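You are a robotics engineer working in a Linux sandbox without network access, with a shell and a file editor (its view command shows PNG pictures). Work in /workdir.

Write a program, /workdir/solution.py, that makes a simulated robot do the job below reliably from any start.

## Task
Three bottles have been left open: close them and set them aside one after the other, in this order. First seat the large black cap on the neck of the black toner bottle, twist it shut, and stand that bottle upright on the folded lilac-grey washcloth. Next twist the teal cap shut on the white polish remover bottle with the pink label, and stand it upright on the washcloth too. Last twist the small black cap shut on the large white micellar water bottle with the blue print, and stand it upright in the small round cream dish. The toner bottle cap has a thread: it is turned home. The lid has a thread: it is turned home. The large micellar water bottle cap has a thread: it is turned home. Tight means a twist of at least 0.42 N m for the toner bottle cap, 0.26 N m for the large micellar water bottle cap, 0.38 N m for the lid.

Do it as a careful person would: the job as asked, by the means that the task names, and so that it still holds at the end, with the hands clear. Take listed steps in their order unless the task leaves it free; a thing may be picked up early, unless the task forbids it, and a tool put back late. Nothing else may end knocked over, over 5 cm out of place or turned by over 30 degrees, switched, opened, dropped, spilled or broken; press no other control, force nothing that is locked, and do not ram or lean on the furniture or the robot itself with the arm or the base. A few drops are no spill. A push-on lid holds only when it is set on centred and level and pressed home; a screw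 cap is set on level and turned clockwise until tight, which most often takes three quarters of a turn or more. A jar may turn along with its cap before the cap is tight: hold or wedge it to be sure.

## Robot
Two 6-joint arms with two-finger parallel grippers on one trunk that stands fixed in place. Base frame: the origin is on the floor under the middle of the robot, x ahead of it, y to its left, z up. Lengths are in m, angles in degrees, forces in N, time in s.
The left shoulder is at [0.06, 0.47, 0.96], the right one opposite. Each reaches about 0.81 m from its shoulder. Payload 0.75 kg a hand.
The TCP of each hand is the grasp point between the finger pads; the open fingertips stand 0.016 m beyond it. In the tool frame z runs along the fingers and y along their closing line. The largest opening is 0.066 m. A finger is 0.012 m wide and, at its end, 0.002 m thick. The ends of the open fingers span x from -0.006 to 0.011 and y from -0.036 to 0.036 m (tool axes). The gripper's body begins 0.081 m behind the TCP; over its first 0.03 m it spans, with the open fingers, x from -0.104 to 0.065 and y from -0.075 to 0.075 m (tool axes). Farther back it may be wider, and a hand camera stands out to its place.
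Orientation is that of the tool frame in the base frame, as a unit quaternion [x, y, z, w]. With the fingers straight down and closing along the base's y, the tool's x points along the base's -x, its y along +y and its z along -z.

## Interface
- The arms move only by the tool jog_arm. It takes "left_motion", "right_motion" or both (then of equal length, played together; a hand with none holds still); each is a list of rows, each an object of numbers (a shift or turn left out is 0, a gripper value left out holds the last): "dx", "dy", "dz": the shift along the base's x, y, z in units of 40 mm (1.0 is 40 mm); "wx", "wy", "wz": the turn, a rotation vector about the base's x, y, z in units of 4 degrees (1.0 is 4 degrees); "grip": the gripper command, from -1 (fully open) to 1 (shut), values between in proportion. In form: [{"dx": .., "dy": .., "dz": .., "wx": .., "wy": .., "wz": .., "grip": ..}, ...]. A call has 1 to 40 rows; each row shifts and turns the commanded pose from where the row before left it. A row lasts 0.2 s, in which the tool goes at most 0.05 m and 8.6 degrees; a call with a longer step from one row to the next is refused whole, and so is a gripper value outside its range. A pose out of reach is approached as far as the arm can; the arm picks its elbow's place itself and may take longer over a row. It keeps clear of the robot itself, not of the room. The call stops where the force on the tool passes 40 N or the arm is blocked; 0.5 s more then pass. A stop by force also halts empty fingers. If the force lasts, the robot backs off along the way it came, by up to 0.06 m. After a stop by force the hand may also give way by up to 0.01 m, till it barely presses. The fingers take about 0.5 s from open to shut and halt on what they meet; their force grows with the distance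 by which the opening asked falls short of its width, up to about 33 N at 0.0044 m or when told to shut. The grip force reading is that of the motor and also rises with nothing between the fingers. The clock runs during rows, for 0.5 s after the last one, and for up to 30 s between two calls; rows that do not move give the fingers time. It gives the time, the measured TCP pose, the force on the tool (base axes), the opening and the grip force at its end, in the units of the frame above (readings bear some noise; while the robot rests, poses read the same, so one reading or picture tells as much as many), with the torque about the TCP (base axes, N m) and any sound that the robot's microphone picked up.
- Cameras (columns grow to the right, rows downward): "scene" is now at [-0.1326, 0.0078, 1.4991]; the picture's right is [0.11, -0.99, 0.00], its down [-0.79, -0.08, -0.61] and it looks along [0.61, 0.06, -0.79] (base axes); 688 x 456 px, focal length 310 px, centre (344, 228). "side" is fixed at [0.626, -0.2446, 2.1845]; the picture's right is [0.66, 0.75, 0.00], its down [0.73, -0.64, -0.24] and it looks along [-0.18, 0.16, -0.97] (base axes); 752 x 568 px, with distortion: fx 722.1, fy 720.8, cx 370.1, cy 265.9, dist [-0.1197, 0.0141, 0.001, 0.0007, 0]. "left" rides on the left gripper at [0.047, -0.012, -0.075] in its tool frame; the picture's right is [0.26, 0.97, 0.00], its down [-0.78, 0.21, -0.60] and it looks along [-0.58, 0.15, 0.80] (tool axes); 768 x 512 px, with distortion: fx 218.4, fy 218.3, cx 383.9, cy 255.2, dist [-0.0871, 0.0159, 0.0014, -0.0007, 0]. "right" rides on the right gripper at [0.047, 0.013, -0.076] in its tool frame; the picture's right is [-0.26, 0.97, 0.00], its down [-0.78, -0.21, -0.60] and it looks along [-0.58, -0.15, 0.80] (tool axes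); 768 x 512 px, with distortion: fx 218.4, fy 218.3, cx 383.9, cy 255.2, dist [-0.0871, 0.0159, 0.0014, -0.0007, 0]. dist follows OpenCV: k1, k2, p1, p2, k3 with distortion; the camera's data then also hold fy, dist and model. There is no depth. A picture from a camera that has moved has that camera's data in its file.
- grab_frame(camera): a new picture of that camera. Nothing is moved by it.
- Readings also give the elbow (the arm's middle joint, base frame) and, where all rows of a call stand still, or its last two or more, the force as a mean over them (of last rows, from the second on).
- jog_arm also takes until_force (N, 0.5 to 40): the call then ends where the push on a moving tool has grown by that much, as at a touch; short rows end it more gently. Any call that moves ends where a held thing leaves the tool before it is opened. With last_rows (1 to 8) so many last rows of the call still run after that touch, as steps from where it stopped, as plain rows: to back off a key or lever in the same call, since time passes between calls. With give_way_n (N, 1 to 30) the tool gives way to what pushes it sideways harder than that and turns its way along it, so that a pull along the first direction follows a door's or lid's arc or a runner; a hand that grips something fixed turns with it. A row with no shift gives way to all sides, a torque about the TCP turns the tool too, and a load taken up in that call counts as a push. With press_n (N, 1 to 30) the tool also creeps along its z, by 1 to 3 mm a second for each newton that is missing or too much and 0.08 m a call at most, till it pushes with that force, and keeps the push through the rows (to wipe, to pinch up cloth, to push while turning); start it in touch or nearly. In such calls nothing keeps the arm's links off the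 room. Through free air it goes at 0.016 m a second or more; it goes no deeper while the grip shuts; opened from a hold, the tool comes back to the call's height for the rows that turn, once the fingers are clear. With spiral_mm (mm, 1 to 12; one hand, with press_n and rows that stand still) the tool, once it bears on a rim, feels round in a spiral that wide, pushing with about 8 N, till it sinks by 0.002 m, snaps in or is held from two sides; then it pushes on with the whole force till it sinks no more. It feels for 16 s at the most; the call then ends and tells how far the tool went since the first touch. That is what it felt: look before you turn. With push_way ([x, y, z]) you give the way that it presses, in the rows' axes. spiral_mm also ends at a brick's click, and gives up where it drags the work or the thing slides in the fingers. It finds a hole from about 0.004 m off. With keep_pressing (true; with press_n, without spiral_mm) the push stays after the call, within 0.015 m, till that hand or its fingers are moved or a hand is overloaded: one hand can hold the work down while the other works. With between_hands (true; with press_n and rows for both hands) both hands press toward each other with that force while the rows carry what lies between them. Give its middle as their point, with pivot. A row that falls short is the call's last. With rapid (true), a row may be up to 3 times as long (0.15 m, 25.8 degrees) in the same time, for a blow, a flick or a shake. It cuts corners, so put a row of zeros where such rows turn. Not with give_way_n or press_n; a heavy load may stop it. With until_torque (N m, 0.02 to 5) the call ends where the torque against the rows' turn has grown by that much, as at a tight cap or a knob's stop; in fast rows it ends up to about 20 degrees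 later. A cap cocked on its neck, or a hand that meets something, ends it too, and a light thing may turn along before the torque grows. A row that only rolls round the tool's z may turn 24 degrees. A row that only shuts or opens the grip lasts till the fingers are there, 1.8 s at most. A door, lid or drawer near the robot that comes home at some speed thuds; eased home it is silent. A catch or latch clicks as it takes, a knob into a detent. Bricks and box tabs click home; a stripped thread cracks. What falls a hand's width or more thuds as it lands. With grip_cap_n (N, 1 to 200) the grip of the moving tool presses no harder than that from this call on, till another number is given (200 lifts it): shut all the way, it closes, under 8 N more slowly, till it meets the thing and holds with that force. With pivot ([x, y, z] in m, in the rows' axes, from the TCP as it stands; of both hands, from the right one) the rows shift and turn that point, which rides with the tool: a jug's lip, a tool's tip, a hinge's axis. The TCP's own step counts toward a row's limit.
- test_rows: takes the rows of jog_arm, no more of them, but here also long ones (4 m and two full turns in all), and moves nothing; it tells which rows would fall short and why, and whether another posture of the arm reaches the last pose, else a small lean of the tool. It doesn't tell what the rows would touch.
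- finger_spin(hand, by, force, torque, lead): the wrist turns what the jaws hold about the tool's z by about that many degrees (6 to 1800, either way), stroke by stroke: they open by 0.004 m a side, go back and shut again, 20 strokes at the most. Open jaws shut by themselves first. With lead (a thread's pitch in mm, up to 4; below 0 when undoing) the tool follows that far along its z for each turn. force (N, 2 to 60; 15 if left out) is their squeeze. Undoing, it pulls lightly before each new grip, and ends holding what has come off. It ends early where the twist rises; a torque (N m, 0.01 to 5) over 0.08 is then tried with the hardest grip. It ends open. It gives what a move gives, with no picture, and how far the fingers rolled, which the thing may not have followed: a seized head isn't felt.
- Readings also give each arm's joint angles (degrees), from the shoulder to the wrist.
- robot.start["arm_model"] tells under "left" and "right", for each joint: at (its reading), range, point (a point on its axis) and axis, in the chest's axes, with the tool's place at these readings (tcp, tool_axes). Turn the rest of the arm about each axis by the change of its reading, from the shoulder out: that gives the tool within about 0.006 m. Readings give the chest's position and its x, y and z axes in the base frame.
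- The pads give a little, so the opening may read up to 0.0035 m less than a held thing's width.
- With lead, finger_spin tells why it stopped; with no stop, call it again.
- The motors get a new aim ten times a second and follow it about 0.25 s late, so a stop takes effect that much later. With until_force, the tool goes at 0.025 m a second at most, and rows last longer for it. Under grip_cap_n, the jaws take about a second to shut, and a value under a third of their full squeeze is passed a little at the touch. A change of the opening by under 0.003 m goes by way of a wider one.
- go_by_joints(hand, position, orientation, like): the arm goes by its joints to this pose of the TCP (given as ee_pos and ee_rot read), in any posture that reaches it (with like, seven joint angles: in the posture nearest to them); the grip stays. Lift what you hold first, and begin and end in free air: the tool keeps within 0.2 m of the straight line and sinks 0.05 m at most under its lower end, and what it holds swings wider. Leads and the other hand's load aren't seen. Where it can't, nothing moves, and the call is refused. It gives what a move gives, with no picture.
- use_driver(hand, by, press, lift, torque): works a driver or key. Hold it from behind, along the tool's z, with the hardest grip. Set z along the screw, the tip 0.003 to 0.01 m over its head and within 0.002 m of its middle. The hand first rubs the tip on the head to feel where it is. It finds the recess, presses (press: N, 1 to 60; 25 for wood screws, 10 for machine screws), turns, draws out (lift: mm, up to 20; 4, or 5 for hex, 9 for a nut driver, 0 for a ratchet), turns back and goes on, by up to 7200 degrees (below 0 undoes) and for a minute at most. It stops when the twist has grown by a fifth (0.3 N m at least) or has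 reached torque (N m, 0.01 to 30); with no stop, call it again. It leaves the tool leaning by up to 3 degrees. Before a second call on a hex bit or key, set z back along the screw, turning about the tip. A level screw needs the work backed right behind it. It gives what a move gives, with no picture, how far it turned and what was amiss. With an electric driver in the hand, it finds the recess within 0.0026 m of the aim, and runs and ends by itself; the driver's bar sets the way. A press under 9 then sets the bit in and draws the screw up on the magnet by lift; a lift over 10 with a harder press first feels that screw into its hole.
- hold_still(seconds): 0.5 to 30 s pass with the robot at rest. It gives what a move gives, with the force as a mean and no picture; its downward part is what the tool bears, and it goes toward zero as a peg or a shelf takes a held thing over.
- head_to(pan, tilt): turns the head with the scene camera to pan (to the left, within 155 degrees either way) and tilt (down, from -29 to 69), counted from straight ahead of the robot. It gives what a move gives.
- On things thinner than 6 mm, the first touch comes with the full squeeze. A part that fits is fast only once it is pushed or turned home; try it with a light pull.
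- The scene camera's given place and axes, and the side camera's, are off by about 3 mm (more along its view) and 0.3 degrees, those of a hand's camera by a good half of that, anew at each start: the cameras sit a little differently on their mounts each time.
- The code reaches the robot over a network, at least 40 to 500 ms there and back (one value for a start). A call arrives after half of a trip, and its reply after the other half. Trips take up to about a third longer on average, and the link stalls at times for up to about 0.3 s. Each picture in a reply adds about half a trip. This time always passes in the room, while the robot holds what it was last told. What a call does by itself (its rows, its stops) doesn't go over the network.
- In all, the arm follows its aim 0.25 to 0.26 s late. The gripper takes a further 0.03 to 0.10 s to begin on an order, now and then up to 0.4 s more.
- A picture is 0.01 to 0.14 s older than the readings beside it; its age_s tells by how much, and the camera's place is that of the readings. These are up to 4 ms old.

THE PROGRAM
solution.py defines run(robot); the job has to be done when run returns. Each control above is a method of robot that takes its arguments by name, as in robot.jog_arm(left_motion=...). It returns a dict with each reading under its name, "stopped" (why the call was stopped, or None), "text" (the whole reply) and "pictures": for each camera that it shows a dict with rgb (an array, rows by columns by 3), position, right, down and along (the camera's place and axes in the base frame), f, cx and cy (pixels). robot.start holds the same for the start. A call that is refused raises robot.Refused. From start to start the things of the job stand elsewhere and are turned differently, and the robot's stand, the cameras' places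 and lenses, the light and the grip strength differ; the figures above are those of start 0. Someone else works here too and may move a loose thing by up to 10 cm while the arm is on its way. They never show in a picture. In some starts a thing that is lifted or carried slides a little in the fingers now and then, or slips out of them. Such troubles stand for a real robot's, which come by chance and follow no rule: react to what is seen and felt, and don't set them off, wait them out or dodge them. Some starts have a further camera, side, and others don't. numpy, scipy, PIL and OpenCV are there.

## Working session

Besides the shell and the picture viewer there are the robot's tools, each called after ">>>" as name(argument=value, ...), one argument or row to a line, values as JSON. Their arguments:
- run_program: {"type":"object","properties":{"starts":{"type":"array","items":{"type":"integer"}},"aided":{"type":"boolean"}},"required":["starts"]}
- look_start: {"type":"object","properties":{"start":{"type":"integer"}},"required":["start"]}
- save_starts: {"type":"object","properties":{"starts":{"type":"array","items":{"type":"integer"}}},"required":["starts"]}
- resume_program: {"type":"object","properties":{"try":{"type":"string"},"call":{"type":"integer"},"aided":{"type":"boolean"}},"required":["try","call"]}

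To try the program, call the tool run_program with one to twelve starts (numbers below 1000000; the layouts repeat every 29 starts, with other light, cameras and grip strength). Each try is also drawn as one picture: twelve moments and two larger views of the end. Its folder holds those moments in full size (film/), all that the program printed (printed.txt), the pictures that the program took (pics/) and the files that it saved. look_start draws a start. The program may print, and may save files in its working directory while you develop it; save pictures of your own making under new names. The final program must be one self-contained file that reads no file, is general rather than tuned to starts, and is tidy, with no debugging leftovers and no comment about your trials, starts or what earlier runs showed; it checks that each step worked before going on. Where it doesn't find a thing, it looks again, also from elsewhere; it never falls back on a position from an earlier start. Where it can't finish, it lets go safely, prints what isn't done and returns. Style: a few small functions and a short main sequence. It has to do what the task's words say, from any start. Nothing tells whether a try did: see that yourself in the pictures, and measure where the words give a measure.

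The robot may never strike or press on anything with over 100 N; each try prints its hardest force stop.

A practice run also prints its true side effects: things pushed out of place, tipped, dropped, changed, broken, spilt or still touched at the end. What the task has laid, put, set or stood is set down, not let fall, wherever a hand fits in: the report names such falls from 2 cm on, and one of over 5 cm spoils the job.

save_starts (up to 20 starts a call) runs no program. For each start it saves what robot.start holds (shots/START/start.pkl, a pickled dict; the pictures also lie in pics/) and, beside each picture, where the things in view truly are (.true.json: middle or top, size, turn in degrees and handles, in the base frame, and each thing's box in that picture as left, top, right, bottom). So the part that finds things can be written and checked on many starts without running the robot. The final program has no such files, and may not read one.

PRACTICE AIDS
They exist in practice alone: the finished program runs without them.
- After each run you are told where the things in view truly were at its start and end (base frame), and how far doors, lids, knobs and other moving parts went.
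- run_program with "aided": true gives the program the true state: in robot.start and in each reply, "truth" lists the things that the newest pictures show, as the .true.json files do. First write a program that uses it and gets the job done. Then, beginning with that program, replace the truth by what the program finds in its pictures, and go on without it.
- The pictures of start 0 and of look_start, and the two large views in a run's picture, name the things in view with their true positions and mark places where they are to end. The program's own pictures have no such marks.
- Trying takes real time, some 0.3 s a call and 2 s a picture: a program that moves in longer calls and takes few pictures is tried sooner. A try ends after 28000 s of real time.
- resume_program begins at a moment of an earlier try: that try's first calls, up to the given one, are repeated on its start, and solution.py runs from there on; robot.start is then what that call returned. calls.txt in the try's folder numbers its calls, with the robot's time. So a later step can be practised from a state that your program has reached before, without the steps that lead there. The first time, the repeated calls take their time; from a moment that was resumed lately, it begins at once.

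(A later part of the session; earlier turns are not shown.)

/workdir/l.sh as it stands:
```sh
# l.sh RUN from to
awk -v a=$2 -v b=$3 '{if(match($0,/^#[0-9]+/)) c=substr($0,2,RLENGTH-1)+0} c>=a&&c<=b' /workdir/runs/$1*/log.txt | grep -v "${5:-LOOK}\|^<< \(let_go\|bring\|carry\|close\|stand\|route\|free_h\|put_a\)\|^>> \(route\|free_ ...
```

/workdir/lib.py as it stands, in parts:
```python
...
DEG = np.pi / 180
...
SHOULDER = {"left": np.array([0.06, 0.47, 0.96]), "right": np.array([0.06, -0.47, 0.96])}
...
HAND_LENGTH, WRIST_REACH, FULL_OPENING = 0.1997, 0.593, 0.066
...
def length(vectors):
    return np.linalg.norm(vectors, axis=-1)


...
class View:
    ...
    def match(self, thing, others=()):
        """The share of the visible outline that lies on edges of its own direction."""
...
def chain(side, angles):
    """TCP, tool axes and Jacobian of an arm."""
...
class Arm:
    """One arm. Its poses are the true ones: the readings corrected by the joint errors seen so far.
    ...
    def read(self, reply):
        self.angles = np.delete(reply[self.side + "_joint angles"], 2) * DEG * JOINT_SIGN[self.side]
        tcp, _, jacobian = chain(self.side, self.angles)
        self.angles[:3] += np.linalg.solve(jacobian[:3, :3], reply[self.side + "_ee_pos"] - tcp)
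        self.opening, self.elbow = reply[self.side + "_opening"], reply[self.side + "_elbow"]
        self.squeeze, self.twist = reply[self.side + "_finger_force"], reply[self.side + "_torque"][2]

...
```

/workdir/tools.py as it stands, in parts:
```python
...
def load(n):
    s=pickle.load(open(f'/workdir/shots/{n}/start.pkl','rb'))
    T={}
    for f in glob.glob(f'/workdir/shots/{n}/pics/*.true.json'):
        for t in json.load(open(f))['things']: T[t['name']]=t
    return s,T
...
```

View /workdir/v.png

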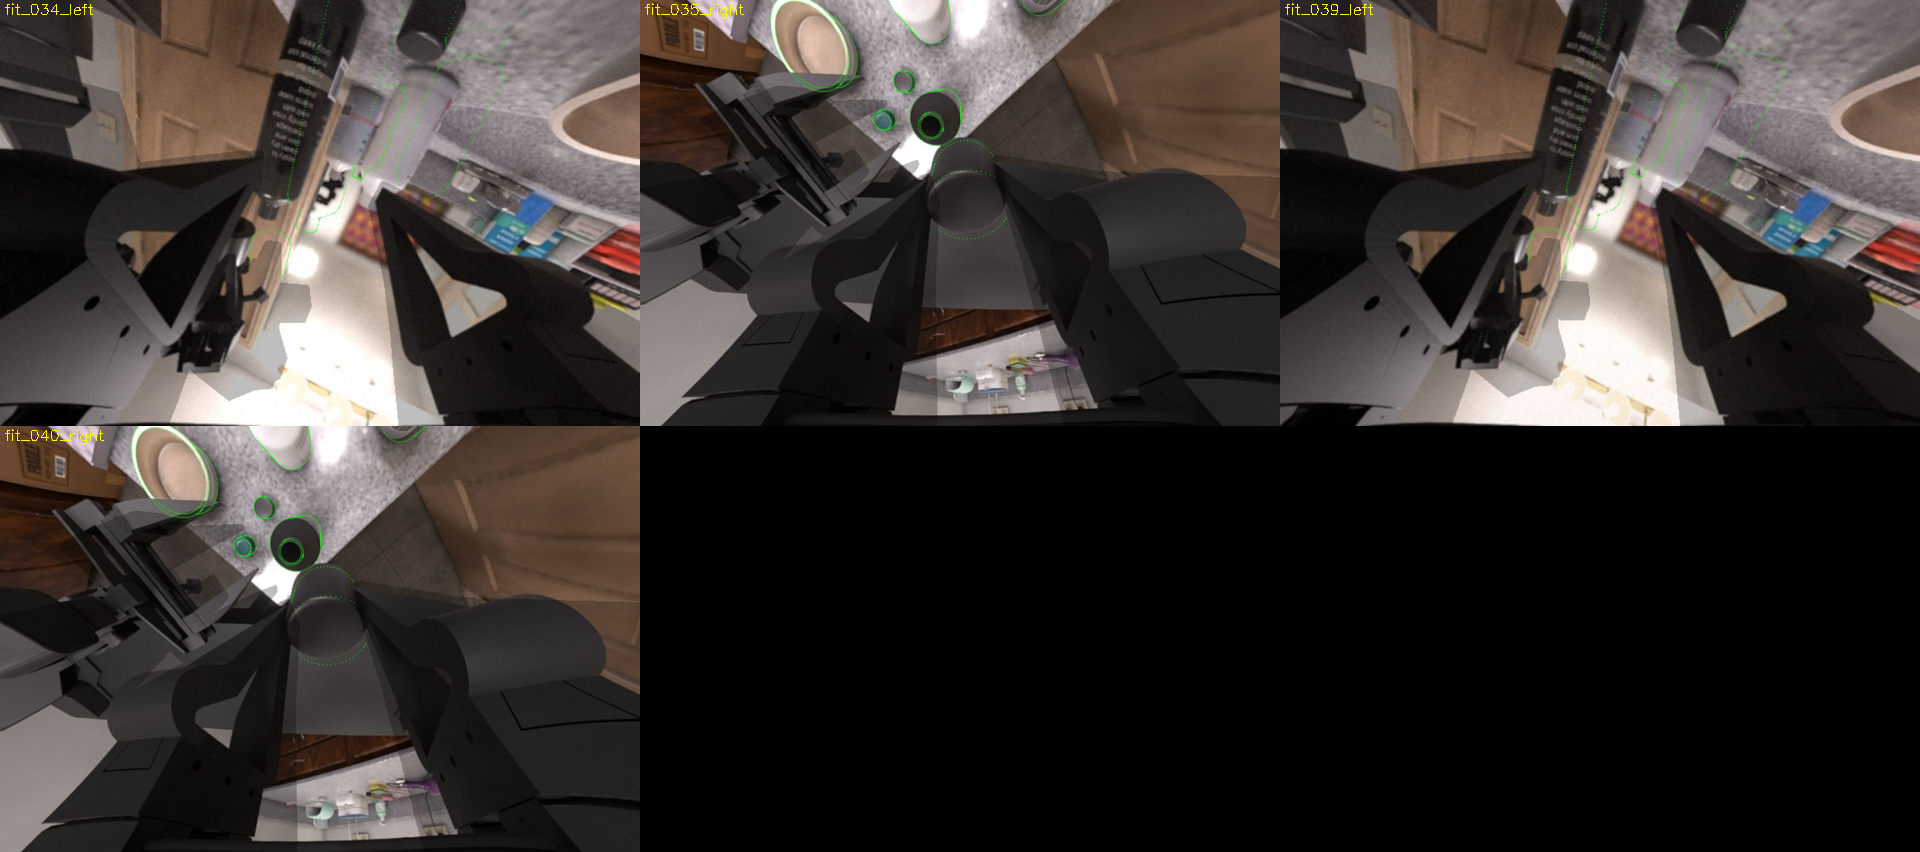

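```bash
cd /workdir && for f in runs/02[67]*/log.txt; do echo $f; grep 'LOOK left' $f | sed 's/  */ /g; s/\[ /[/g; s/0\././g' | sed -n '1,2p;$p' | cut -c1-170; done
```

```text
runs/026_start0/log.txt
#27 LOOK left shift [-7.7 -6.4 -4.8] [1.6 .6 -2.3] ton=.94 dis=.80 tea=.87 sma=.93 mic=.81 pol=.69 [-.4 .1 -.7 2.4 2.2 -.9] [3.5 -1.5 -2. ]
#29 LOOK left shift [-2.3 -.9 -1.2] [-.2 -. -. ] ton=.73 dis=.39 pol=.67 [-.7 .3 -.6 1.8 1.8 -.6] [3.5 -2. -2. ]
#232 LOOK left shift [.2 .1 -.4] [. .1 . ] dis=.70 mic=.78 [-.7 .3 -.4 1.4 1.4 -.6] [3.5 -2.5 -3. ]
runs/026_start10/log.txt
#31 LOOK left shift [-2.4 -.2 -1.3] [.6 .4 -.5] ton=.91 dis=.72 tea=.83 sma=.87 mic=.73 pol=.77 [-.1 -.3 . .6 .9 -.4] [. .5 . ]
#33 LOOK left shift [-1.2 -.1 .1] [-.1 .1 -. ] ton=.89 sma=.95 mic=.82 pol=.74 [-.2 -.3 .1 .4 .9 -.3] [. . .]
#247 LOOK left shift [-. . -.1] [. -. -.] mic=.85 [-.2 -.4 .4 .2 .7 -.1] [. . .5]
runs/026_start11/log.txt
#56 LOOK left shift [2.3 9.1 -8.7] [4.1 -3. -.1] dis=.78 tea=.84 sma=.87 mic=.84 ton=.85 [.9 . 1.1 .1 .7 4.8] [-2.5 3. 3. ]
#58 LOOK left shift [1.8 -.5 1.4] [-.1 -.1 -.1] dis=.83 tea=.23 sma=.83 mic=.75 ton=.84 [1.1 . .8 .5 .9 4.6] [-1. 1.5 .5]
#273 LOOK left shift [-.3 -. -.3] [-. . -.] dis=.81 mic=.84 [1.1 . .7 .2 1.3 4.9] [-1.5 1. 2. ]
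runs/026_start12/log.txt
#51 LOOK left shift [-9.7 -1.1 12.1] [-1.9 -2.6 -1.4] dis=.82 tea=.86 sma=.78 mic=.74 pol=.87 ton=.88 [-1.1 -1. 1. .2 -3. 1.4] [-2.5 .5 3. ]
#53 LOOK left shift [1.3 . -.4] [.1 -.2 -.1] sma=.65 mic=.78 pol=.65 ton=.86 [-1. -.8 .8 .5 -2.9 1.4] [-2. . 2.5]
#263 LOOK left shift [.3 -. .4] [-.1 -. .1] dis=.76 mic=.79 [-1. -.7 .8 .3 -3.2 1.5] [-2. . 3.]
runs/026_start7/log.txt
#31 LOOK left shift [19.5 11.8 5.2] [-3.3 1.8 5.6] ton=.29 dis=.71 tea=.09 sma=.24 mic=.67 pol=.71 [1.1 .1 .8 -4.7 -3.2 -1. ] [-1. -.5 . ]
#34 LOOK left shift [2.3 .7 .2] [. -.1 -. ] ton=.39 dis=.45 sma=.16 pol=.51 [1.4 .1 .8 -4.2 -3.2 -1.3] [-1. -.5 .5]
#238 LOOK left shift [.1 .1 .1] [-. . .] dis=.62 mic=.74 [1.5 -.9 1. -4.3 -2.3 -2.4] [-1. -.5 1. ]
runs/026_start9/log.txt
#28 LOOK left shift [6. 5.2 -4.4] [2. -1.3 1.4] ton=.89 dis=.80 tea=.88 sma=.87 mic=.50 pol=.75 [.3 -. .2 -1.8 .9 2.9] [-1.5 . 5. ]
#30 LOOK left shift [2.3 .7 1. ] [. -.2 -. ] ton=.79 pol=.74 [.6 -.1 .1 -1.3 1. 2.7] [-1.5 . 4.5]
#239 LOOK left shift [.1 -. -.1] [-. . .] dis=.60 mic=.81 [.7 .2 -.2 -1.5 1. 2.6] [-1.5 . 4.5]
runs/027_start13/log.txt
#30 LOOK left shift [9.4 6.9 -4.6] [1.5 .6 2.2] ton=.89 dis=.79 tea=.87 sma=.72 mic=.82 pol=.62 [.8 -.2 -. -1.8 1.8 1.1] [-2. 1. .5]
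#32 LOOK left shift [.3 .6 -.5] [-.1 .1 .1] ton=.87 dis=.69 sma=.78 mic=.88 pol=.56 [.9 -.1 .1 -1.7 1.7 1. ] [-2. .5 .5]
#271 LOOK left shift [. -. -.] [-. . .] dis=.70 mic=.79 [1. -.1 .1 -1.9 1.5 .9] [-2. .5 .5]
runs/027_start14/log.txt
#81 LOOK left shift [. . .] [. . .] dis=.30 tea=.14 sma=.04 mic=.09 pol=.00 ton=.11 [. . . . . .] [1. 1.5 -1. ]
#84 LOOK left shift [. . .] [. . .] dis=.29 tea=.15 sma=.11 mic=.18 pol=.20 ton=.35 [. . . . . .] [1. 1. -1.]
#90 LOOK left shift [-4.4 .8 -8.1] [-.6 4.1 .6] dis=.26 tea=.03 sma=.01 mic=.08 pol=.74 ton=.09 [-.5 .2 .4 -.5 .9 -3.6] [1. 1. -.5]
runs/027_start15/log.txt
#29 LOOK left shift [-15.5 -3.8 .1] [-.2 .1 -3. ] ton=.78 dis=.90 tea=.90 sma=.77 mic=.78 pol=.74 [-1.2 -.3 .7 2.3 -.6 -1.2] [-.5 1.5 .5]
#31 LOOK left shift [2.6 .9 .2] [.1 -.2 -.1] ton=.71 sma=.77 mic=.80 pol=.67 [-.8 -.3 .6 3.1 -.5 -1.4] [. 1. .]
#249 LOOK left shift [-. . .1] [-. -. -.] mic=.82 [-.7 -.2 .7 2.9 -.8 -1. ] [-.5 1. .5]
runs/027_start16/log.txt
#30 LOOK left shift [5.4 5.4 -.3] [-1. 1.7 2.1] ton=.84 dis=.76 tea=.77 sma=.70 mic=.76 pol=.62 [.3 -.2 .4 -1.7 -.2 -1.2] [-3. 2. .]
#32 LOOK left shift [.9 .6 .2] [-.1 .1 .1] ton=.78 dis=.71 sma=.79 mic=.67 pol=.54 [.4 -.2 .4 -1.6 -.3 -1.4] [-3. 2. .5]
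#245 LOOK left shift [.1 -. .1] [-.1 . . ] dis=.66 mic=.68 [.5 -.2 .5 -1.6 -.4 -1.7] [-3. 1.5 . ]
runs/027_start17/log.txt
#42 LOOK left shift [-1.4 .5 6.7] [-1.4 -.8 -.2] ton=.88 dis=.79 tea=.86 sma=.87 pol=.80 mic=.86 [-.1 -.4 .4 . -1.6 .1] [-1. 2.5 1.5]
#44 LOOK left shift [-2. -.4 -.7] [-.1 -. . ] ton=.82 dis=.75 sma=.74 pol=.75 mic=.85 [-.4 -.3 .5 -.5 -1.9 .5] [-.5 1.5 .5]
#244 LOOK left shift [-. .1 -.4] [-.1 .1 .1] dis=.60 mic=.65 [-.5 -.4 .7 -.8 -2.1 .5] [-1. 1.5 1.5]
runs/027_start18/log.txt
#34 LOOK left shift [-11.4 -5. 2.8] [-.9 1.1 -2. ] ton=.75 dis=.59 tea=.82 sma=.62 mic=.64 pol=.65 [-1.1 -.4 .1 1.4 -.1 -2.1] [1. 2. .]
#36 LOOK left shift [.9 .3 -1. ] [.1 -.2 -.1] ton=.59 mic=.70 pol=.59 [-.9 -.3 .1 1.7 -.1 -2.1] [.5 2. 1. ]
#244 LOOK left shift [.3 .1 .1] [-. . .] mic=.72 [-.9 -.1 -. 1.4 -.4 -1.3] [.5 2. 1. ]
runs/027_start19/log.txt
#31 LOOK left shift [-.8 -3.2 4.7] [.7 -3.3 -1.1] ton=.86 dis=.81 tea=.88 sma=.69 mic=.61 pol=.76 [-.1 . -.4 .7 -.8 2.9] [. 1. .]
#33 LOOK left shift [-3.2 -1.8 -.3] [-. . .1] ton=.85 dis=.66 sma=.84 mic=.85 pol=.64 [-.6 .1 -.3 -.3 -.8 3.6] [. 1. -.5]
#272 LOOK left shift [. -. -.1] [. . .] mic=.67 [-.5 . -.3 -.5 -.9 3.9] [. .5 . ]
runs/027_start20/log.txt
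#31 LOOK left shift [3.4 -3.3 -1.2] [.3 .3 .3] ton=.35 dis=.38 tea=.17 sma=.17 mic=.07 pol=.51 [.2 .5 -1. -.1 .9 -.2] [-3.5 .5 2.5]
#34 LOOK left shift [. . .] [. . .] ton=.11 sma=.24 mic=.10 pol=.36 [.2 .5 -1. -.1 .9 -.2] [-3. .5 2. ]
#42 LOOK left shift [. . .] [. . .] ton=.11 sma=.23 mic=.05 pol=.36 [.2 .5 -1. -.1 .9 -.1] [-3. .5 2. ]
runs/027_start21/log.txt
#32 LOOK left shift [6. 4.7 -.7] [.4 .2 1.6] ton=.88 dis=.77 tea=.89 sma=.88 mic=.63 pol=.64 [.4 -.3 .2 -1.4 .4 .7] [1.5 1.5 1. ]
#34 LOOK left shift [.3 -.2 .3] [. -.1 -. ] ton=.89 sma=.72 mic=.69 pol=.73 [.5 -.3 .1 -1.3 .5 .7] [1.5 1.5 1. ]
#244 LOOK left shift [. -. -.] [-. . .] mic=.80 [.6 -.4 .3 -1.4 .4 .8] [1.5 1. .5]
runs/027_start22/log.txt
#28 LOOK left shift [. . .] [. . .] ton=.25 dis=.32 tea=.15 sma=.12 mic=.19 pol=.11 [. . . . . .] [-1. . 2.5]
#31 LOOK left shift [. . .] [. . .] ton=.18 sma=.10 mic=.14 pol=.39 [. . . . . .] [-1. -.5 2.5]
#39 LOOK left shift [. . .] [. . .] ton=.10 sma=.16 mic=.21 pol=.17 [. . . . . .] [-1.5 -.5 3.5]
runs/027_start23/log.txt
#29 LOOK left shift [2.9 -3.2 7.9] [-2.3 -.1 .9] ton=.90 dis=.74 tea=.82 sma=.78 mic=.73 pol=.60 [-.3 .2 -.6 -1.3 -1.7 -.3] [.5 1.5 -2.5]
#31 LOOK left shift [1.3 .4 -.3] [. -. .] ton=.80 dis=.76 sma=.86 mic=.82 pol=.60 [-.2 .3 -.7 -1.1 -1.7 -.5] [. 1. -1.5]
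#223 LOOK left shift [.3 .1 .4] [-. -. .] dis=.69 mic=.70 [-. .1 -.3 -1.3 -2.1 -.3] [.5 .5 -2.5]
runs/027_start24/log.txt
#57 LOOK left shift [19.2 13.5 4.1] [-1.1 -.6 4.9] dis=.34 tea=.25 sma=.13 mic=.70 pol=.69 ton=.87 [1.4 -.3 .7 -4.1 -1.7 1.8] [1. . 1.]
#59 LOOK left shift [-2. -1.3 -.6] [-.1 -. -. ] sma=.87 pol=.74 ton=.86 [1.1 -.1 .6 -4.6 -1.9 2.1] [1.5 .5 .5]
#273 LOOK left shift [-. .1 . ] [-. -. -.] dis=.83 mic=.77 [1.4 -.3 .8 -4.6 -1.9 1.9] [1. .5 1.5]
```

```bash
cd /workdir && python3 - <<'E'
import glob,cv2,numpy as np
ims=[cv2.resize(cv2.imread(sorted(glob.glob(f'runs/027_start{s}/fit_*left.jpg'))[0]),(900,600),interpolation=cv2.INTER_AREA) for s in (14,20,22,13)]
cv2.imwrite('v.png',np.vstack([np.hstack(ims[:2]),np.hstack(ims[2:])]))
E
```

```text
(no output)
```

View /workdir/v.png

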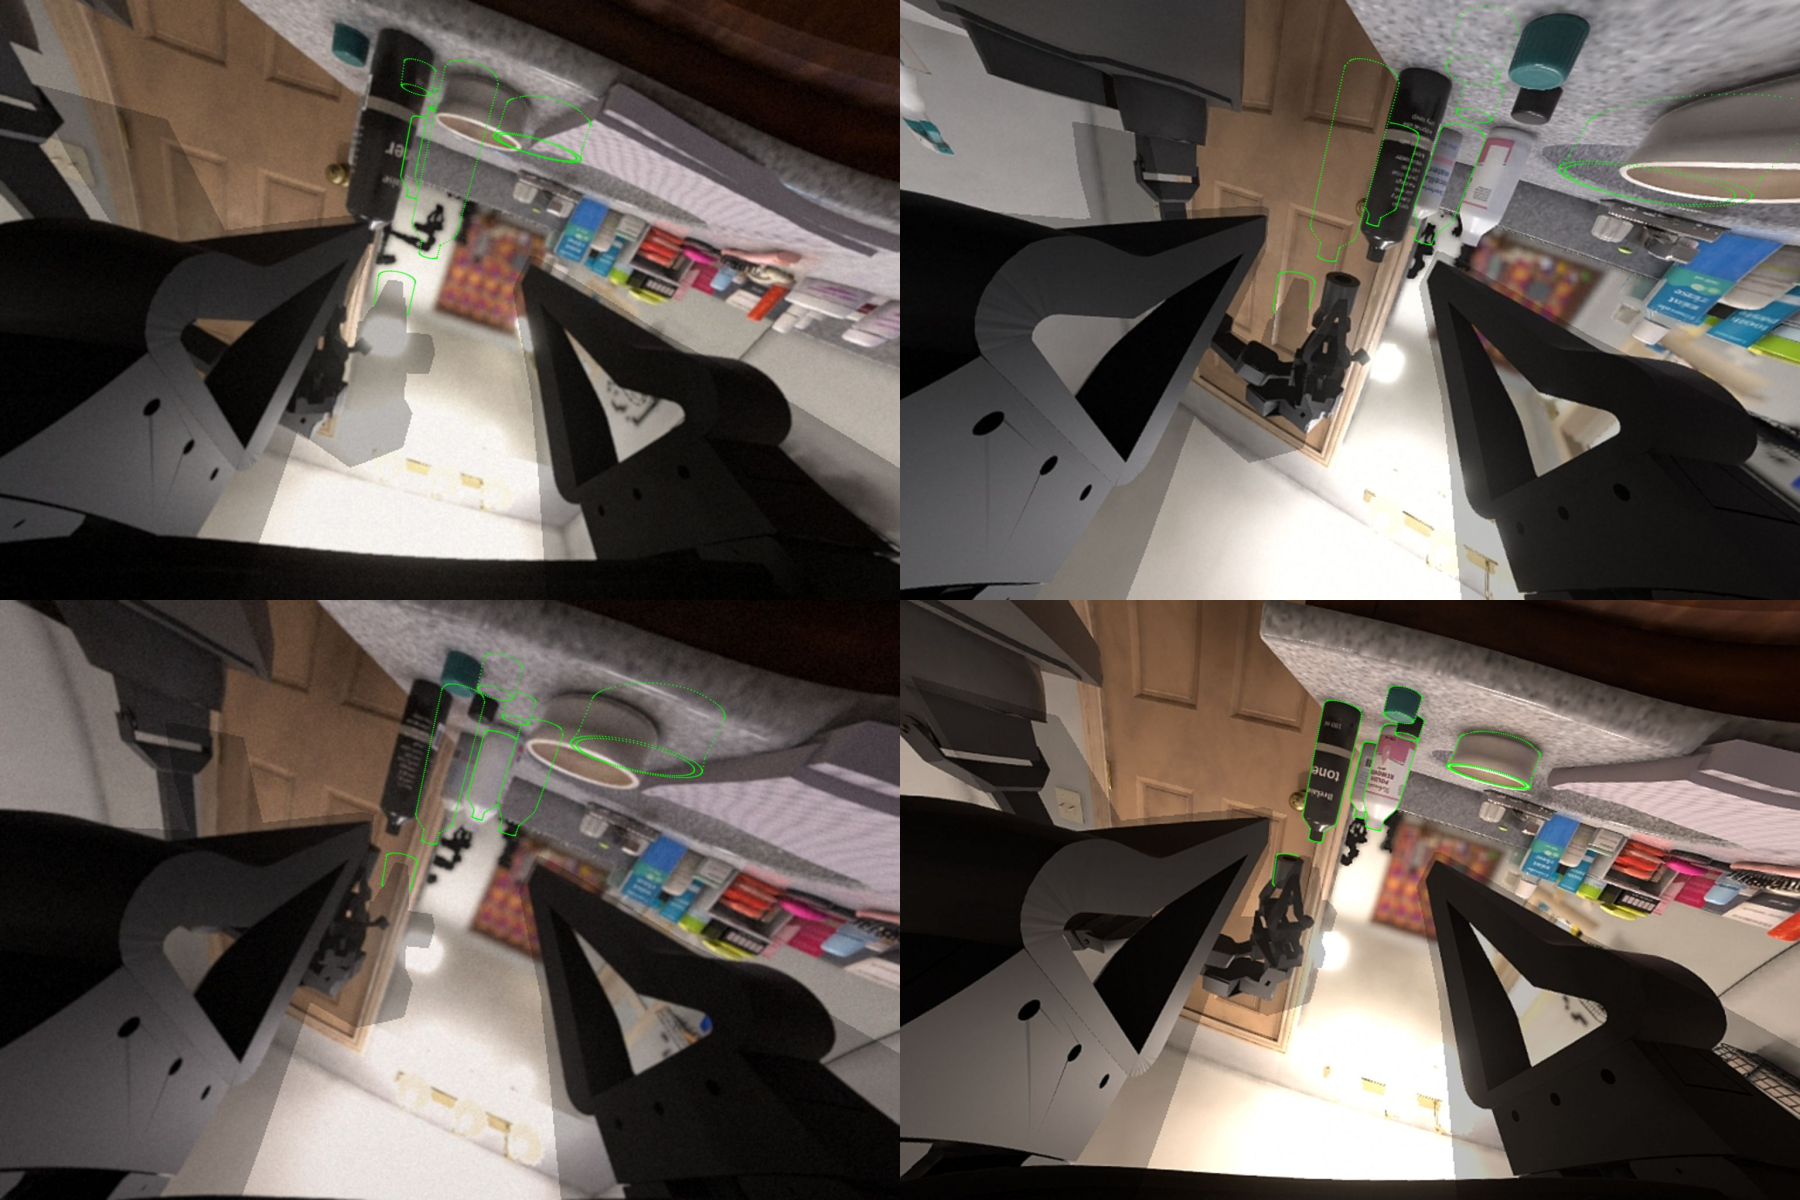

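```bash
cd /workdir && cat > a17.py <<'E'
import glob,re,pickle,numpy as np
from lib import *
np.set_printoptions(precision=1,suppress=True,linewidth=200)
class R: pass
E={'left':[],'right':[]}
for d in sorted(glob.glob('runs/02[2-7]*')):
    s=int(d.split('start')[1]); r=R(); r.start=pickle.load(open(f'shots/{s}/start.pkl','rb'))
    L=open(d+'/log.txt').read().split('\n')
    for side in E:
        l=[x for x in L if 'LOOK '+side in x]
        if len(l)<6: continue
        e=np.array(re.findall(r'\[([^\]]*)\]',l[-1])[2].split(),float); a=Arm(r,side,np.zeros(6))
        J=chain(side,a.angles)[2]; E[side].append(np.r_[e,J[:3]@e*DEG*1e3,np.linalg.norm(J[3:]@e)])
for k,v in E.items(): v=np.array(v); print(k,len(v),'rms',np.sqrt((v**2).mean(0)),'max',np.abs(v).max(0)); print(np.corrcoef(v[:,:6].T))
E
python3 a17.py; sh l.sh 027_start18 8 13 260; sh l.sh 027_start19 112 123 200 XXX
```

```text
left 20 rms [0.9 0.4 0.6 2.1 1.8 1.9 2.8 6.3 1.2 3.4] max [ 1.5  1.1  1.3  4.6  3.2  4.9  6.6 10.5  3.3  6.1]
[[ 1.  -0.2  0.3 -0.8  0.2  0.1]
 [-0.2  1.  -0.9  0.4  0.6  0.4]
 [ 0.3 -0.9  1.  -0.4 -0.5 -0.3]
 [-0.8  0.4 -0.4  1.   0.2  0.1]
 [ 0.2  0.6 -0.5  0.2  1.   0.4]
 [ 0.1  0.4 -0.3  0.1  0.4  1. ]]
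right 24 rms [0.8 0.3 0.4 1.9 1.3 2.3 4.4 4.8 1.5 3.4] max [ 1.5  0.6  1.4  4.2  2.6  5.1  8.3 11.8  4.6  6.4]
[[ 1.   0.7 -0.3 -0.8 -0.4 -0.2]
 [ 0.7  1.  -0.8 -0.6 -0.1  0.1]
 [-0.3 -0.8  1.   0.1  0.1 -0.1]
 [-0.8 -0.6  0.1  1.   0.  -0. ]
 [-0.4 -0.1  0.1  0.   1.   0.3]
 [-0.2  0.1 -0.1 -0.   0.3  1. ]]

#9 24s R9 p [.3734 -.0501 1.0684] F [-18.2 -25.5 -15.6] T-.01 o .066 .1 q [.1 105.4 -10.3] miss [-.1 . -1.6]
#11 27s R3 p [.4496 -.1165 1.0646] F [-.9 -1.3 -1.9] T.03 o .066 .0 q [3.0 103.3 -19.4] stopped in row 3 (right hand): the force on the tool passed its limit at 40 N (the readings are from after the stop); the commanded pose is now the measured one STOP stoppe
!! survey #11 stopped in row 3 (right hand): the force on the tool passed its limit at 40 N (the readings are from after the stop); the commanded pose is now the measured one
>> free_hands #11
#12 28s L1 p [.5001 .4703 1.0213] F [-8.5 2.0 -1.7] T-.07 o .066 .0 q [.1 -34.3 .3] miss [.1 .3 1.3]
#13 30s R9 p [.242 -.3444 1.1172] F [8.2 6.5 7.1] T.06 o .066 .0 q [2.8 98.8 .8] miss [-4.3 .5 16.9]
>> survey #13


#112 182s R2 p [.4389 -.0974 .9022] F [-3.1 -3.2 -4.4] T-.02 o .0459 32.9 q [.6 56.7 -.1] miss [.3 .7 1.4]
#113 184s R4g p [.4391 -.0975 .9023] F [-3.9 -4.5 -1.2] T.03 o .066 .1 q [.5 56.7 -.1]
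#114 186s R7 p [.441 -.098 1.044] F [-16.0 -16.2 -9.1] T.0 o .066 .1 q [.7 85.4 -.2] miss [2.5 -.5 4.9]
<< set_down #114 | pol [.4432 -.0978 .82 ] err[4.2 -2.8 .5] yaw -178 tilt 0 z[.82 .953]
#115 LOOK right shift [-.3 -.1 -.1] [-.1 .1 .1] dis=.84 tea=.89 sma=.94 mic=.58 ton=.71 pol=.83 [-.1 -.5 .6 -.7 -.3 .2] [1.5 -.5 .5]
>> close #115 polish remover bottle teal cap
>> fetch_cap #115 polish remover bottle teal cap
>> take #115 teal cap
#116 189s R8 p [.3842 -.0003 1.0436] F [-5.5 -8.2 -.4] T.0 o .066 .0 q [.9 96.0 -44.8] miss [3.3 1.5 4.8]
#117 LOOK right shift [-.6 -.3 -.3] [-.2 .1 -.2] dis=.97 tea=.79 sma=.95 pol=.77 [-. -.4 .5 -.7 -.1 .4] [1.5 -.5 .5]
#118 192s R9 p [.3816 .0047 .8566] F [2.7 4.1 5.3] T.03 o .066 .1 q [.9 85.3 -45.3] miss [.2 5.9 -12.3]
#119 LOOK right shift [-.5 .7 .3] [.1 -.1 .1] dis=.83 tea=.85 sma=.78 [.1 -.4 .5 -.8 -.1 .5] [1.5 -.5 .5]
#120 193s R2 p [.3764 -.0076 .8396] F [8.7 13.2 -5.5] T.0 o .066 .0 q [.8 82.3 -45.4] miss [-5.7 -5.8 -29.1]
!! take #120 something is in the way of the right hand
!! fetch_cap #120 something is in the way of the right hand
!! work_on #120 something is in the way of the right hand
>> free_hands #120
#121 194s L1 p [.4964 .4766 1.0237] F [-10.7 1.9 2.4] T-.1 o .066 .1 q [-.2 -33.5 3.7] miss [-1.9 2.9 8.3]
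>> put_away #121 teal cap
>> let_go #121 teal cap
#122 195s R2 p [.3752 -.0094 .8386] F [-6.3 -9.2 -4.2] T.01 o .066 .0 q [.8 82.1 -45.4] miss [-1.1 -1.5 -1.3]
#123 196s R4g p [.3752 -.0093 .839] F [-5.2 -8.5 -3.6] T.01 o .066 .1 q [.8 82.2 -45.4]
```

```bash
cd /workdir && cat > a18.py <<'E'
import pickle,numpy as np
from lib import *
np.set_printoptions(precision=2,suppress=True,linewidth=200)
for n,side,q0,c0,path,q1,*_ in pickle.load(open('runs/027_start19/moves.pkl','rb')):
    if side=='right' and 108<n<126: print(n,'q0',q0/DEG,'lead0',(c0-q0)/DEG,'goal-q0',(path[-1]-q0)/DEG,'miss',(q1-path[-1])/DEG)
    if n==118: print(path/DEG)
E
python3 a18.py; grep '^#1\(1[0-9]\|20\) [0-9]' runs/027_start19/log.txt | cut -c1-250; for f in runs/02[67]*/log.txt; do python3 - $f <<'E'
import sys,re,numpy as np
o=[]
for l in open(sys.argv[1]):
    m=re.match(r'#(\d+) \d+s (\w+).* F \[([^\]]*)\]',l)
    if m: o.append((round(float(np.linalg.norm(eval(m[3])))),m[2],int(m[1])))
print(sys.argv[1][5:16],sorted(o)[::-1][:7],[x for x in sorted(o)[::-1] if x[1][0]=='L'][:2])
E
done | tr -d "',"
```

```text
109 q0 [44.28 29.41 78.62  0.9  60.6  -0.3 ] lead0 [ 0.14 -0.37 -0.72 -0.12  0.15  0.12] goal-q0 [ 0.   -0.12 -0.6  -0.24  0.38  0.  ] miss [ 0.13  0.18  0.55 -0.16 -0.28 -0.2 ]
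110 q0 [44.42 29.46 78.57  0.5  60.7  -0.5 ] lead0 [ 0.01 -2.38 -0.72  0.04  0.15  0.18] goal-q0 [-0.13 -0.18 -0.55  0.16  0.28  0.  ] miss [ 0.06  0.16 -0.06 -0.06  0.12  0.3 ]
112 q0 [44.33 29.14 80.07  0.5  56.5  -0.2 ] lead0 [-0.12 -0.47  0.79  0.26 -0.53 -0.19] goal-q0 [0. 0. 0. 0. 0. 0.] miss [-0.    0.   -0.27  0.1   0.2   0.1 ]
114 q0 [44.34 29.14 79.78  0.5  56.7  -0.1 ] lead0 [-0.01 -1.31 -0.07  0.   -0.28 -0.1 ] goal-q0 [ -0.05  -1.28 -24.77   0.16  28.71   0.  ] miss [-0.24 -0.15 -0.58  0.04 -0.01 -0.1 ]
116 q0 [44.05 27.71 54.43  0.7  85.4  -0.2 ] lead0 [ 0.1  -0.25 -0.14  0.08  0.15  0.  ] goal-q0 [ 11.29  12.16 -20.18  -0.04   8.61 -44.8 ] miss [-0.27  1.68 -3.99  0.24  1.99  0.2 ]
118 q0 [ 55.07  41.54  30.25   0.9   96.   -44.8 ] lead0 [ 0.14 -1.93  0.   -0.12 -0.3  -0.18] goal-q0 [  0.23   9.33  15.47  -0.15 -12.67  -0.2 ] miss [ 0.27  3.51 -4.36  0.15  1.97 -0.3 ]
[[ 55.17  41.3   34.36   0.66  93.62 -44.82]
 [ 55.19  43.21  34.36   0.68  94.23 -44.84]
 [ 55.2   45.14  34.36   0.7   94.65 -44.87]
 [ 55.21  47.09  34.36   0.72  94.89 -44.89]
 [ 55.23  49.04  34.36   0.73  94.93 -44.91]
 [ 55.24  50.66  35.     0.75  94.27 -44.93]
 [ 55.26  50.25  39.49   0.75  90.2  -44.96]
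 [ 55.28  50.37  42.96   0.75  86.6  -44.98]
 [ 55.3   50.87  45.73   0.75  83.33 -45.  ]]
120 q0 [ 55.57  54.38  41.37   0.9   85.3  -45.3 ] lead0 [-0.13 -2.38  0.   -0.03 -0.3   0.12] goal-q0 [-0.37 -3.46  4.32 -0.12 -1.89  0.  ] miss [ 0.13  1.93  1.97  0.02 -1.11 -0.1 ]
122 q0 [ 55.33  52.81  47.66   0.8   82.4  -45.4 ] lead0 [-0.13 -2.35 -0.72 -0.12  0.05  0.18] goal-q0 [0. 0. 0. 0. 0. 0.] miss [ 0.01 -0.27  0.78  0.   -0.3   0.  ]
124 q0 [ 55.34  52.56  48.34   0.8   82.2  -45.4 ] lead0 [-0.01 -1.06 -0.62  0.    0.05  0.  ] goal-q0 [  0.04 -12.96 -13.93  -0.11  14.32   0.  ] miss [ 0.1   0.63 -0.89  0.11  0.38  0.  ]
125 q0 [ 55.48  40.23  33.52   0.8   96.9  -45.4 ] lead0 [ 0.04 -2.38  0.   -0.12 -0.3   0.  ] goal-q0 [-23.28 -64.74  72.76  -0.02   1.35  45.4 ] miss [ 0.62 -0.71 -2.96 -0.88  1.55  0.1 ]
#110 178s R1 p [0.4344, -0.1014, 0.9065] F [0.7, 0.3, -10.7] T [0.31, -0.27, 0.01] o 0.0462 32.4 q [0.6, 61.1, -0.2]
#111 181s R12 press_n=4 push_way=[0, 0, -1] p [0.4386, -0.0981, 0.9008] F [9.0, 8.6, 8.8] T [-0.35, 0.34, 0.01] o 0.0459 32.6 q [0.5, 56.5, -0.2]
#112 182s R2 p [0.4389, -0.0974, 0.9022] F [-3.1, -3.2, -4.4] T [-0.02, -0.11, -0.02] o 0.0459 32.9 q [0.6, 56.7, -0.1]
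#113 184s R4g p [0.4391, -0.0975, 0.9023] F [-3.9, -4.5, -1.2] T [0.21, -0.08, 0.03] o 0.066 0.1 q [0.5, 56.7, -0.1]
#114 186s R7 p [0.441, -0.098, 1.044] F [-16.0, -16.2, -9.1] T [0.29, -0.2, 0.0] o 0.066 0.1 q [0.7, 85.4, -0.2]
#116 189s R8 p [0.3842, -0.0003, 1.0436] F [-5.5, -8.2, -0.4] T [-0.33, 0.24, 0.0] o 0.066 0.0 q [0.9, 96.0, -44.8]
#118 192s R9 p [0.3816, 0.0047, 0.8566] F [2.7, 4.1, 5.3] T [-0.27, 0.28, 0.03] o 0.066 0.1 q [0.9, 85.3, -45.3]
#120 193s R2 p [0.3764, -0.0076, 0.8396] F [8.7, 13.2, -5.5] T [0.32, -0.13, 0.0] o 0.066 0.0 q [0.8, 82.3, -45.4]
026_start0/ [(31 R3 296) (30 R9 182) (29 R11 222) (28 R9 294) (28 R9 83) (28 R3 91) (28 R3 87)] [(24 L9 61) (23 L6 278)]
026_start10 [(28 R3 200) (28 R3 13) (27 R3 294) (27 R3 95) (26 L8 68) (25 R3 93) (25 L8 70)] [(26 L8 68) (25 L8 70)]
026_start11 [(34 R2 73) (33 R4 71) (32 R3 84) (31 R5 116) (31 R5 40) (29 R3 320) (29 R3 11)] [(25 L8 300) (22 L1 208)]
026_start12 [(36 R3 305) (36 R3 112) (35 R6 116) (33 R11 244) (32 R6 215) (31 R3 307) (31 R11 254)] [(25 L7 188) (24 L1 62)]
026_start7/ [(34 R3 189) (34 R3 91) (33 R3 287) (33 R3 13) (28 R7 185) (28 R3 285) (28 R3 89)] [(24 L1 140) (23 L7 265)]
026_start9/ [(32 R3 193) (31 R3 89) (31 R3 11) (30 R9 191) (30 R8 118) (29 R6 197) (29 R5 221)] [(26 L8 263) (26 L8 38)]
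027_start13 [(32 R3 228) (32 R3 202) (32 R14 15) (31 R13 124) (30 R5 293) (30 R3 196) (30 R3 98)] [(27 L7 299) (27 L1 275)]
027_start14 [(31 R5 63) (30 R3 136) (30 R3 40) (30 R13 123) (27 R3 134) (27 R3 119) (27 R3 38)] [(17 L8 92) (17 L4 98)]
027_start15 [(31 R3 204) (29 R11 128) (28 R8 119) (27 R5 228) (24 R9 200) (24 R9 85) (24 R9 9)] [(24 L8 274) (23 L9 62)]
027_start16 [(36 R1 227) (35 R6 192) (34 R14 15) (34 R1 232) (34 R1 223) (33 R11 130) (32 R3 13)] [(26 L7 274) (26 L2 65)]
027_start17 [(37 R1 103) (33 R1 106) (32 R5 269) (32 R4 101) (32 R13 15) (32 R11 19) (31 R7 225)] [(22 L1 248) (21 L7 275)]
027_start18 [(35 R9 9) (35 R4 95) (34 R9 285) (34 R9 87) (34 R7 119) (34 R5 224) (34 R11 131)] [(24 L6 171) (23 L6 173)]
027_start19 [(37 R1 92) (36 R4 89) (36 R3 85) (36 R11 261) (34 R3 223) (34 R1 101) (34 R1 91)] [(23 L8 301) (21 L7 192)]
027_start20 [(32 R13 75) (31 R3 86) (31 R13 90) (31 R11 79) (31 R10 69) (30 R10 84) (30 R10 9)] [(18 L4 50) (17 L8 44)]
027_start21 [(35 R3 288) (35 R2 99) (34 R3 190) (33 R6 194) (32 R5 97) (31 R18 122) (30 R4 222)] [(25 L7 168) (24 L8 270)]
027_start22 [(31 R3 86) (31 R3 71) (31 R3 13) (29 R14 75) (27 R3 84) (27 R3 69) (26 R7 9)] [(21 L1 43) (20 L8 41)]
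027_start23 [(35 R3 85) (35 R3 83) (30 R4 89) (30 R11 111) (29 R11 212) (29 R11 119) (28 R5 181)] [(24 L8 156) (24 L10 62)]
027_start24 [(35 R3 317) (35 R3 120) (33 R6 222) (32 R9 252) (32 R8 216) (32 R8 116) (32 R3 122)] [(25 L10 96) (23 L8 66)]
```

```bash
cd /workdir && cat > a18.py <<'E'
import pickle,glob,re,numpy as np
from lib import *
np.set_printoptions(precision=1,suppress=True,linewidth=200)
D=[]
for d in glob.glob('runs/02[67]*'):
    F={}
    for l in open(d+'/log.txt'):
        m=re.match(r'#(\d+) \d+s (\w+).* F \[([^\]]*)\]',l)
        if m: F[int(m[1])]=np.linalg.norm(eval(m[3]))
    for n,side,q0,c0,path,q1,*_ in pickle.load(open(d+'/moves.pkl','rb')):
        if side=='right':
            p,R,_=chain(side,q1); e=p-chain(side,path[-1])[0]; p2,R2,_=chain(side,path[-1])
            D.append((length(p2-HAND_LENGTH*R2[:,2]-SHOULDER[side]),F.get(n,0),abs(q1-path[-1])[2]/DEG,length(e[:2])*1e3,e[2]*1e3,len(path)))
D=np.array(D)
for a,b in zip([0,.5,.53,.55,.56,.57,.58,.585,.59],[.5,.53,.55,.56,.57,.58,.585,.59,.7]):
    x=D[(D[:,0]>a)&(D[:,0]<=b)]; print(a,len(x),'F',np.percentile(x[:,1],[50,95,100]),'q3',np.percentile(x[:,2],[50,95,100]),'xy',np.percentile(x[:,3],[50,95,100]),'z',np.percentile(x[:,4],[0,5,50,95,100]))
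E
python3 a18.py
```

```text
0 538 F [ 8.9 19.2 23.2] q3 [0.2 1.4 3. ] xy [1.3 3.2 5.9] z [-16.3  -3.2   0.2  10.1  18.1]
0.5 327 F [10.5 24.  27.4] q3 [0.3 1.  1.6] xy [1.1 2.8 9.1] z [-12.9  -4.4   0.1   6.3  13.4]
0.53 210 F [17.4 25.5 28.2] q3 [0.3 1.1 1.9] xy [1.1 3.1 5.1] z [-11.7  -6.7  -0.    6.4   9.8]
0.55 84 F [21.8 28.1 30.7] q3 [0.4 1.8 4.4] xy [1.1 2.8 4.3] z [-10.9  -5.1  -0.    9.4  10.8]
0.56 106 F [24.1 30.  31.8] q3 [0.5 1.5 3.3] xy [1.5 4.3 5.4] z [-17.8  -7.4  -1.2   4.6   8.7]
0.57 85 F [23.6 33.8 35.9] q3 [0.4 1.9 4.4] xy [1.3 4.5 8.2] z [-29.1 -12.3  -1.3   6.6  10.9]
0.58 16 F [29.3 34.7 35.3] q3 [0.7 1.6 2. ] xy [1.5 3.2 3.6] z [-20.1 -10.4  -0.8   4.   10.1]
0.585 41 F [30.5 36.4 37. ] q3 [0.8 2.  3.4] xy [1.4 3.9 4.6] z [-7.4 -6.5 -1.5  5.8 11.7]
0.59 239 F [24.8 33.8 36.3] q3 [0.9 3.1 5.3] xy [2.1 4.6 6.7] z [-24.2 -16.5  -2.8   6.4  15.4]
```

```bash
cd /workdir && cat > a18.py <<'E'
import pickle,glob,re,numpy as np
from lib import *
np.set_printoptions(precision=2,suppress=True,linewidth=200)
for S in ('right','left'):
  A=[];B=[];I=[]
  for d in sorted(glob.glob('runs/02[67]*')):
    for n,side,q0,c0,path,q1,*_ in pickle.load(open(d+'/moves.pkl','rb')):
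        if side==S and len(path)>=3:
            f=lambda q:np.array([np.sin(q[1]+.196),np.sin(q[1]+q[2]),np.sin(q[1]+q[2]+q[4])])
            last=(path[-1]-path[-2])/DEG
            A.append(np.r_[f(path[-1])-f(q0),last[[1,2,4]],np.sign(last[[1,2,4]]),((c0-q0)/DEG)[[1,2,4]],1]); B.append(((q1-path[-1])/DEG)[[1,2,4]])
            I.append((d[5:],n,len(path),(q0/DEG)[1:3].round(),(q1/DEG)[1:3].round(),round((chain(side,q1)[0]-chain(side,path[-1])[0])[2]*1e3)))
  A=np.array(A);B=np.array(B); x=np.linalg.lstsq(A,B,rcond=None)[0]; print(S,len(A),B.std(0),(B-A@x).std(0)); print(x.T)
  if S=='right':
    for i in np.argsort([i[-1] for i in I])[:12]: print(*I[i],B[i],'pred',(A@x)[i],'last',A[i,3:6],'lead0',A[i,9:11])
E
python3 a18.py
```

```text
right 998 [0.71 1.01 0.66] [0.59 0.91 0.58]
[[-0.1   1.17 -1.14  0.13  0.02 -0.1  -0.11 -0.29 -0.08  0.1  -0.1  -0.51  0.08]
 [ 1.1   6.68  2.54  0.16  0.25  0.25  0.13  0.    0.02 -0.26  0.18  0.16 -0.32]
 [-0.77 -3.3  -0.7  -0.03 -0.16 -0.2  -0.11  0.06  0.1   0.14 -0.26 -0.34  0.05]]
027_start19 321 3 [39. 32.] [39. 36.] -24 [ 1.19  2.   -0.5 ] pred [ 0.58 -0.27  0.18] last [-0.14 -0.   -2.35] lead0 [-2.38  0.  ]
027_start16 190 3 [39. 34.] [39. 37.] -23 [ 1.62  1.1  -1.02] pred [ 0.62 -0.44  0.37] last [-0.17 -0.   -3.39] lead0 [-2.38  0.  ]
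027_start24 11 3 [38. 31.] [38. 35.] -22 [ 2.11  0.59 -0.35] pred [ 0.37  0.16 -0.19] last [ 0.06 -0.   -1.6 ] lead0 [-2.38  0.  ]
027_start21 97 5 [39. 30.] [42. 34.] -22 [ 2.41 -0.1  -0.33] pred [-0.34  0.58 -0.34] last [0.57 0.01 0.91] lead0 [-2.38  0.  ]
027_start19 83 3 [39. 31.] [38. 37.] -21 [ 0.63  2.69 -1.17] pred [ 0.36  0.18 -0.29] last [ 0.04 -0.   -0.74] lead0 [-2.06  0.  ]
027_start16 188 3 [39. 32.] [39. 34.] -20 [ 2.59 -1.07  0.34] pred [ 0.37  0.13 -0.17] last [ 0.02 -0.   -1.67] lead0 [-2.38  0.  ]
026_start12 13 3 [38. 35.] [38. 36.] -19 [ 1.26  1.24 -0.8 ] pred [ 0.6  -0.49  0.41] last [-0.29 -0.03 -3.6 ] lead0 [-2.35  0.  ]
027_start21 13 3 [37. 33.] [37. 37.] -19 [ 1.17  1.5  -0.9 ] pred [ 0.48 -0.09  0.03] last [ 0.17 -0.02 -2.49] lead0 [-1.8  0. ]
026_start11 227 5 [38. 31.] [30. 55.] -18 [ 1.75  0.58 -0.82] pred [ 0.12  0.43 -0.34] last [-1.87  4.32 -2.45] lead0 [-2.38  0.  ]
027_start16 292 3 [38. 33.] [39. 35.] -18 [ 2.05 -0.65  0.66] pred [ 0.46 -0.05 -0.09] last [ 0.15 -0.   -1.52] lead0 [-1.59  0.  ]
027_start13 96 7 [40. 34.] [40. 37.] -18 [ 1.49  0.62 -0.7 ] pred [-0.08 -0.13 -0.02] last [-0.57  1.27  0.54] lead0 [-2.14  0.  ]
027_start13 11 3 [38. 33.] [38. 37.] -17 [ 0.92  1.5  -0.98] pred [ 0.4   0.06 -0.21] last [ 0.04 -0.   -0.91] lead0 [-1.8  0. ]
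left 556 [0.64 0.39 0.41] [0.48 0.3  0.36]
[[ 2.45  2.44 35.34 44.56 44.78 44.46 -0.28 -0.13  0.36  0.13 -0.17 -0.01 -0.02]
 [-0.51 -0.59  4.24 28.98 28.9  29.02  0.03 -0.14 -0.04 -0.07  0.21  0.21 -0.02]
 [ 0.26  0.07 -4.38 24.92 24.85 24.71 -0.2  -0.03  0.12 -0.13 -0.53 -0.6  -0.35]]
```

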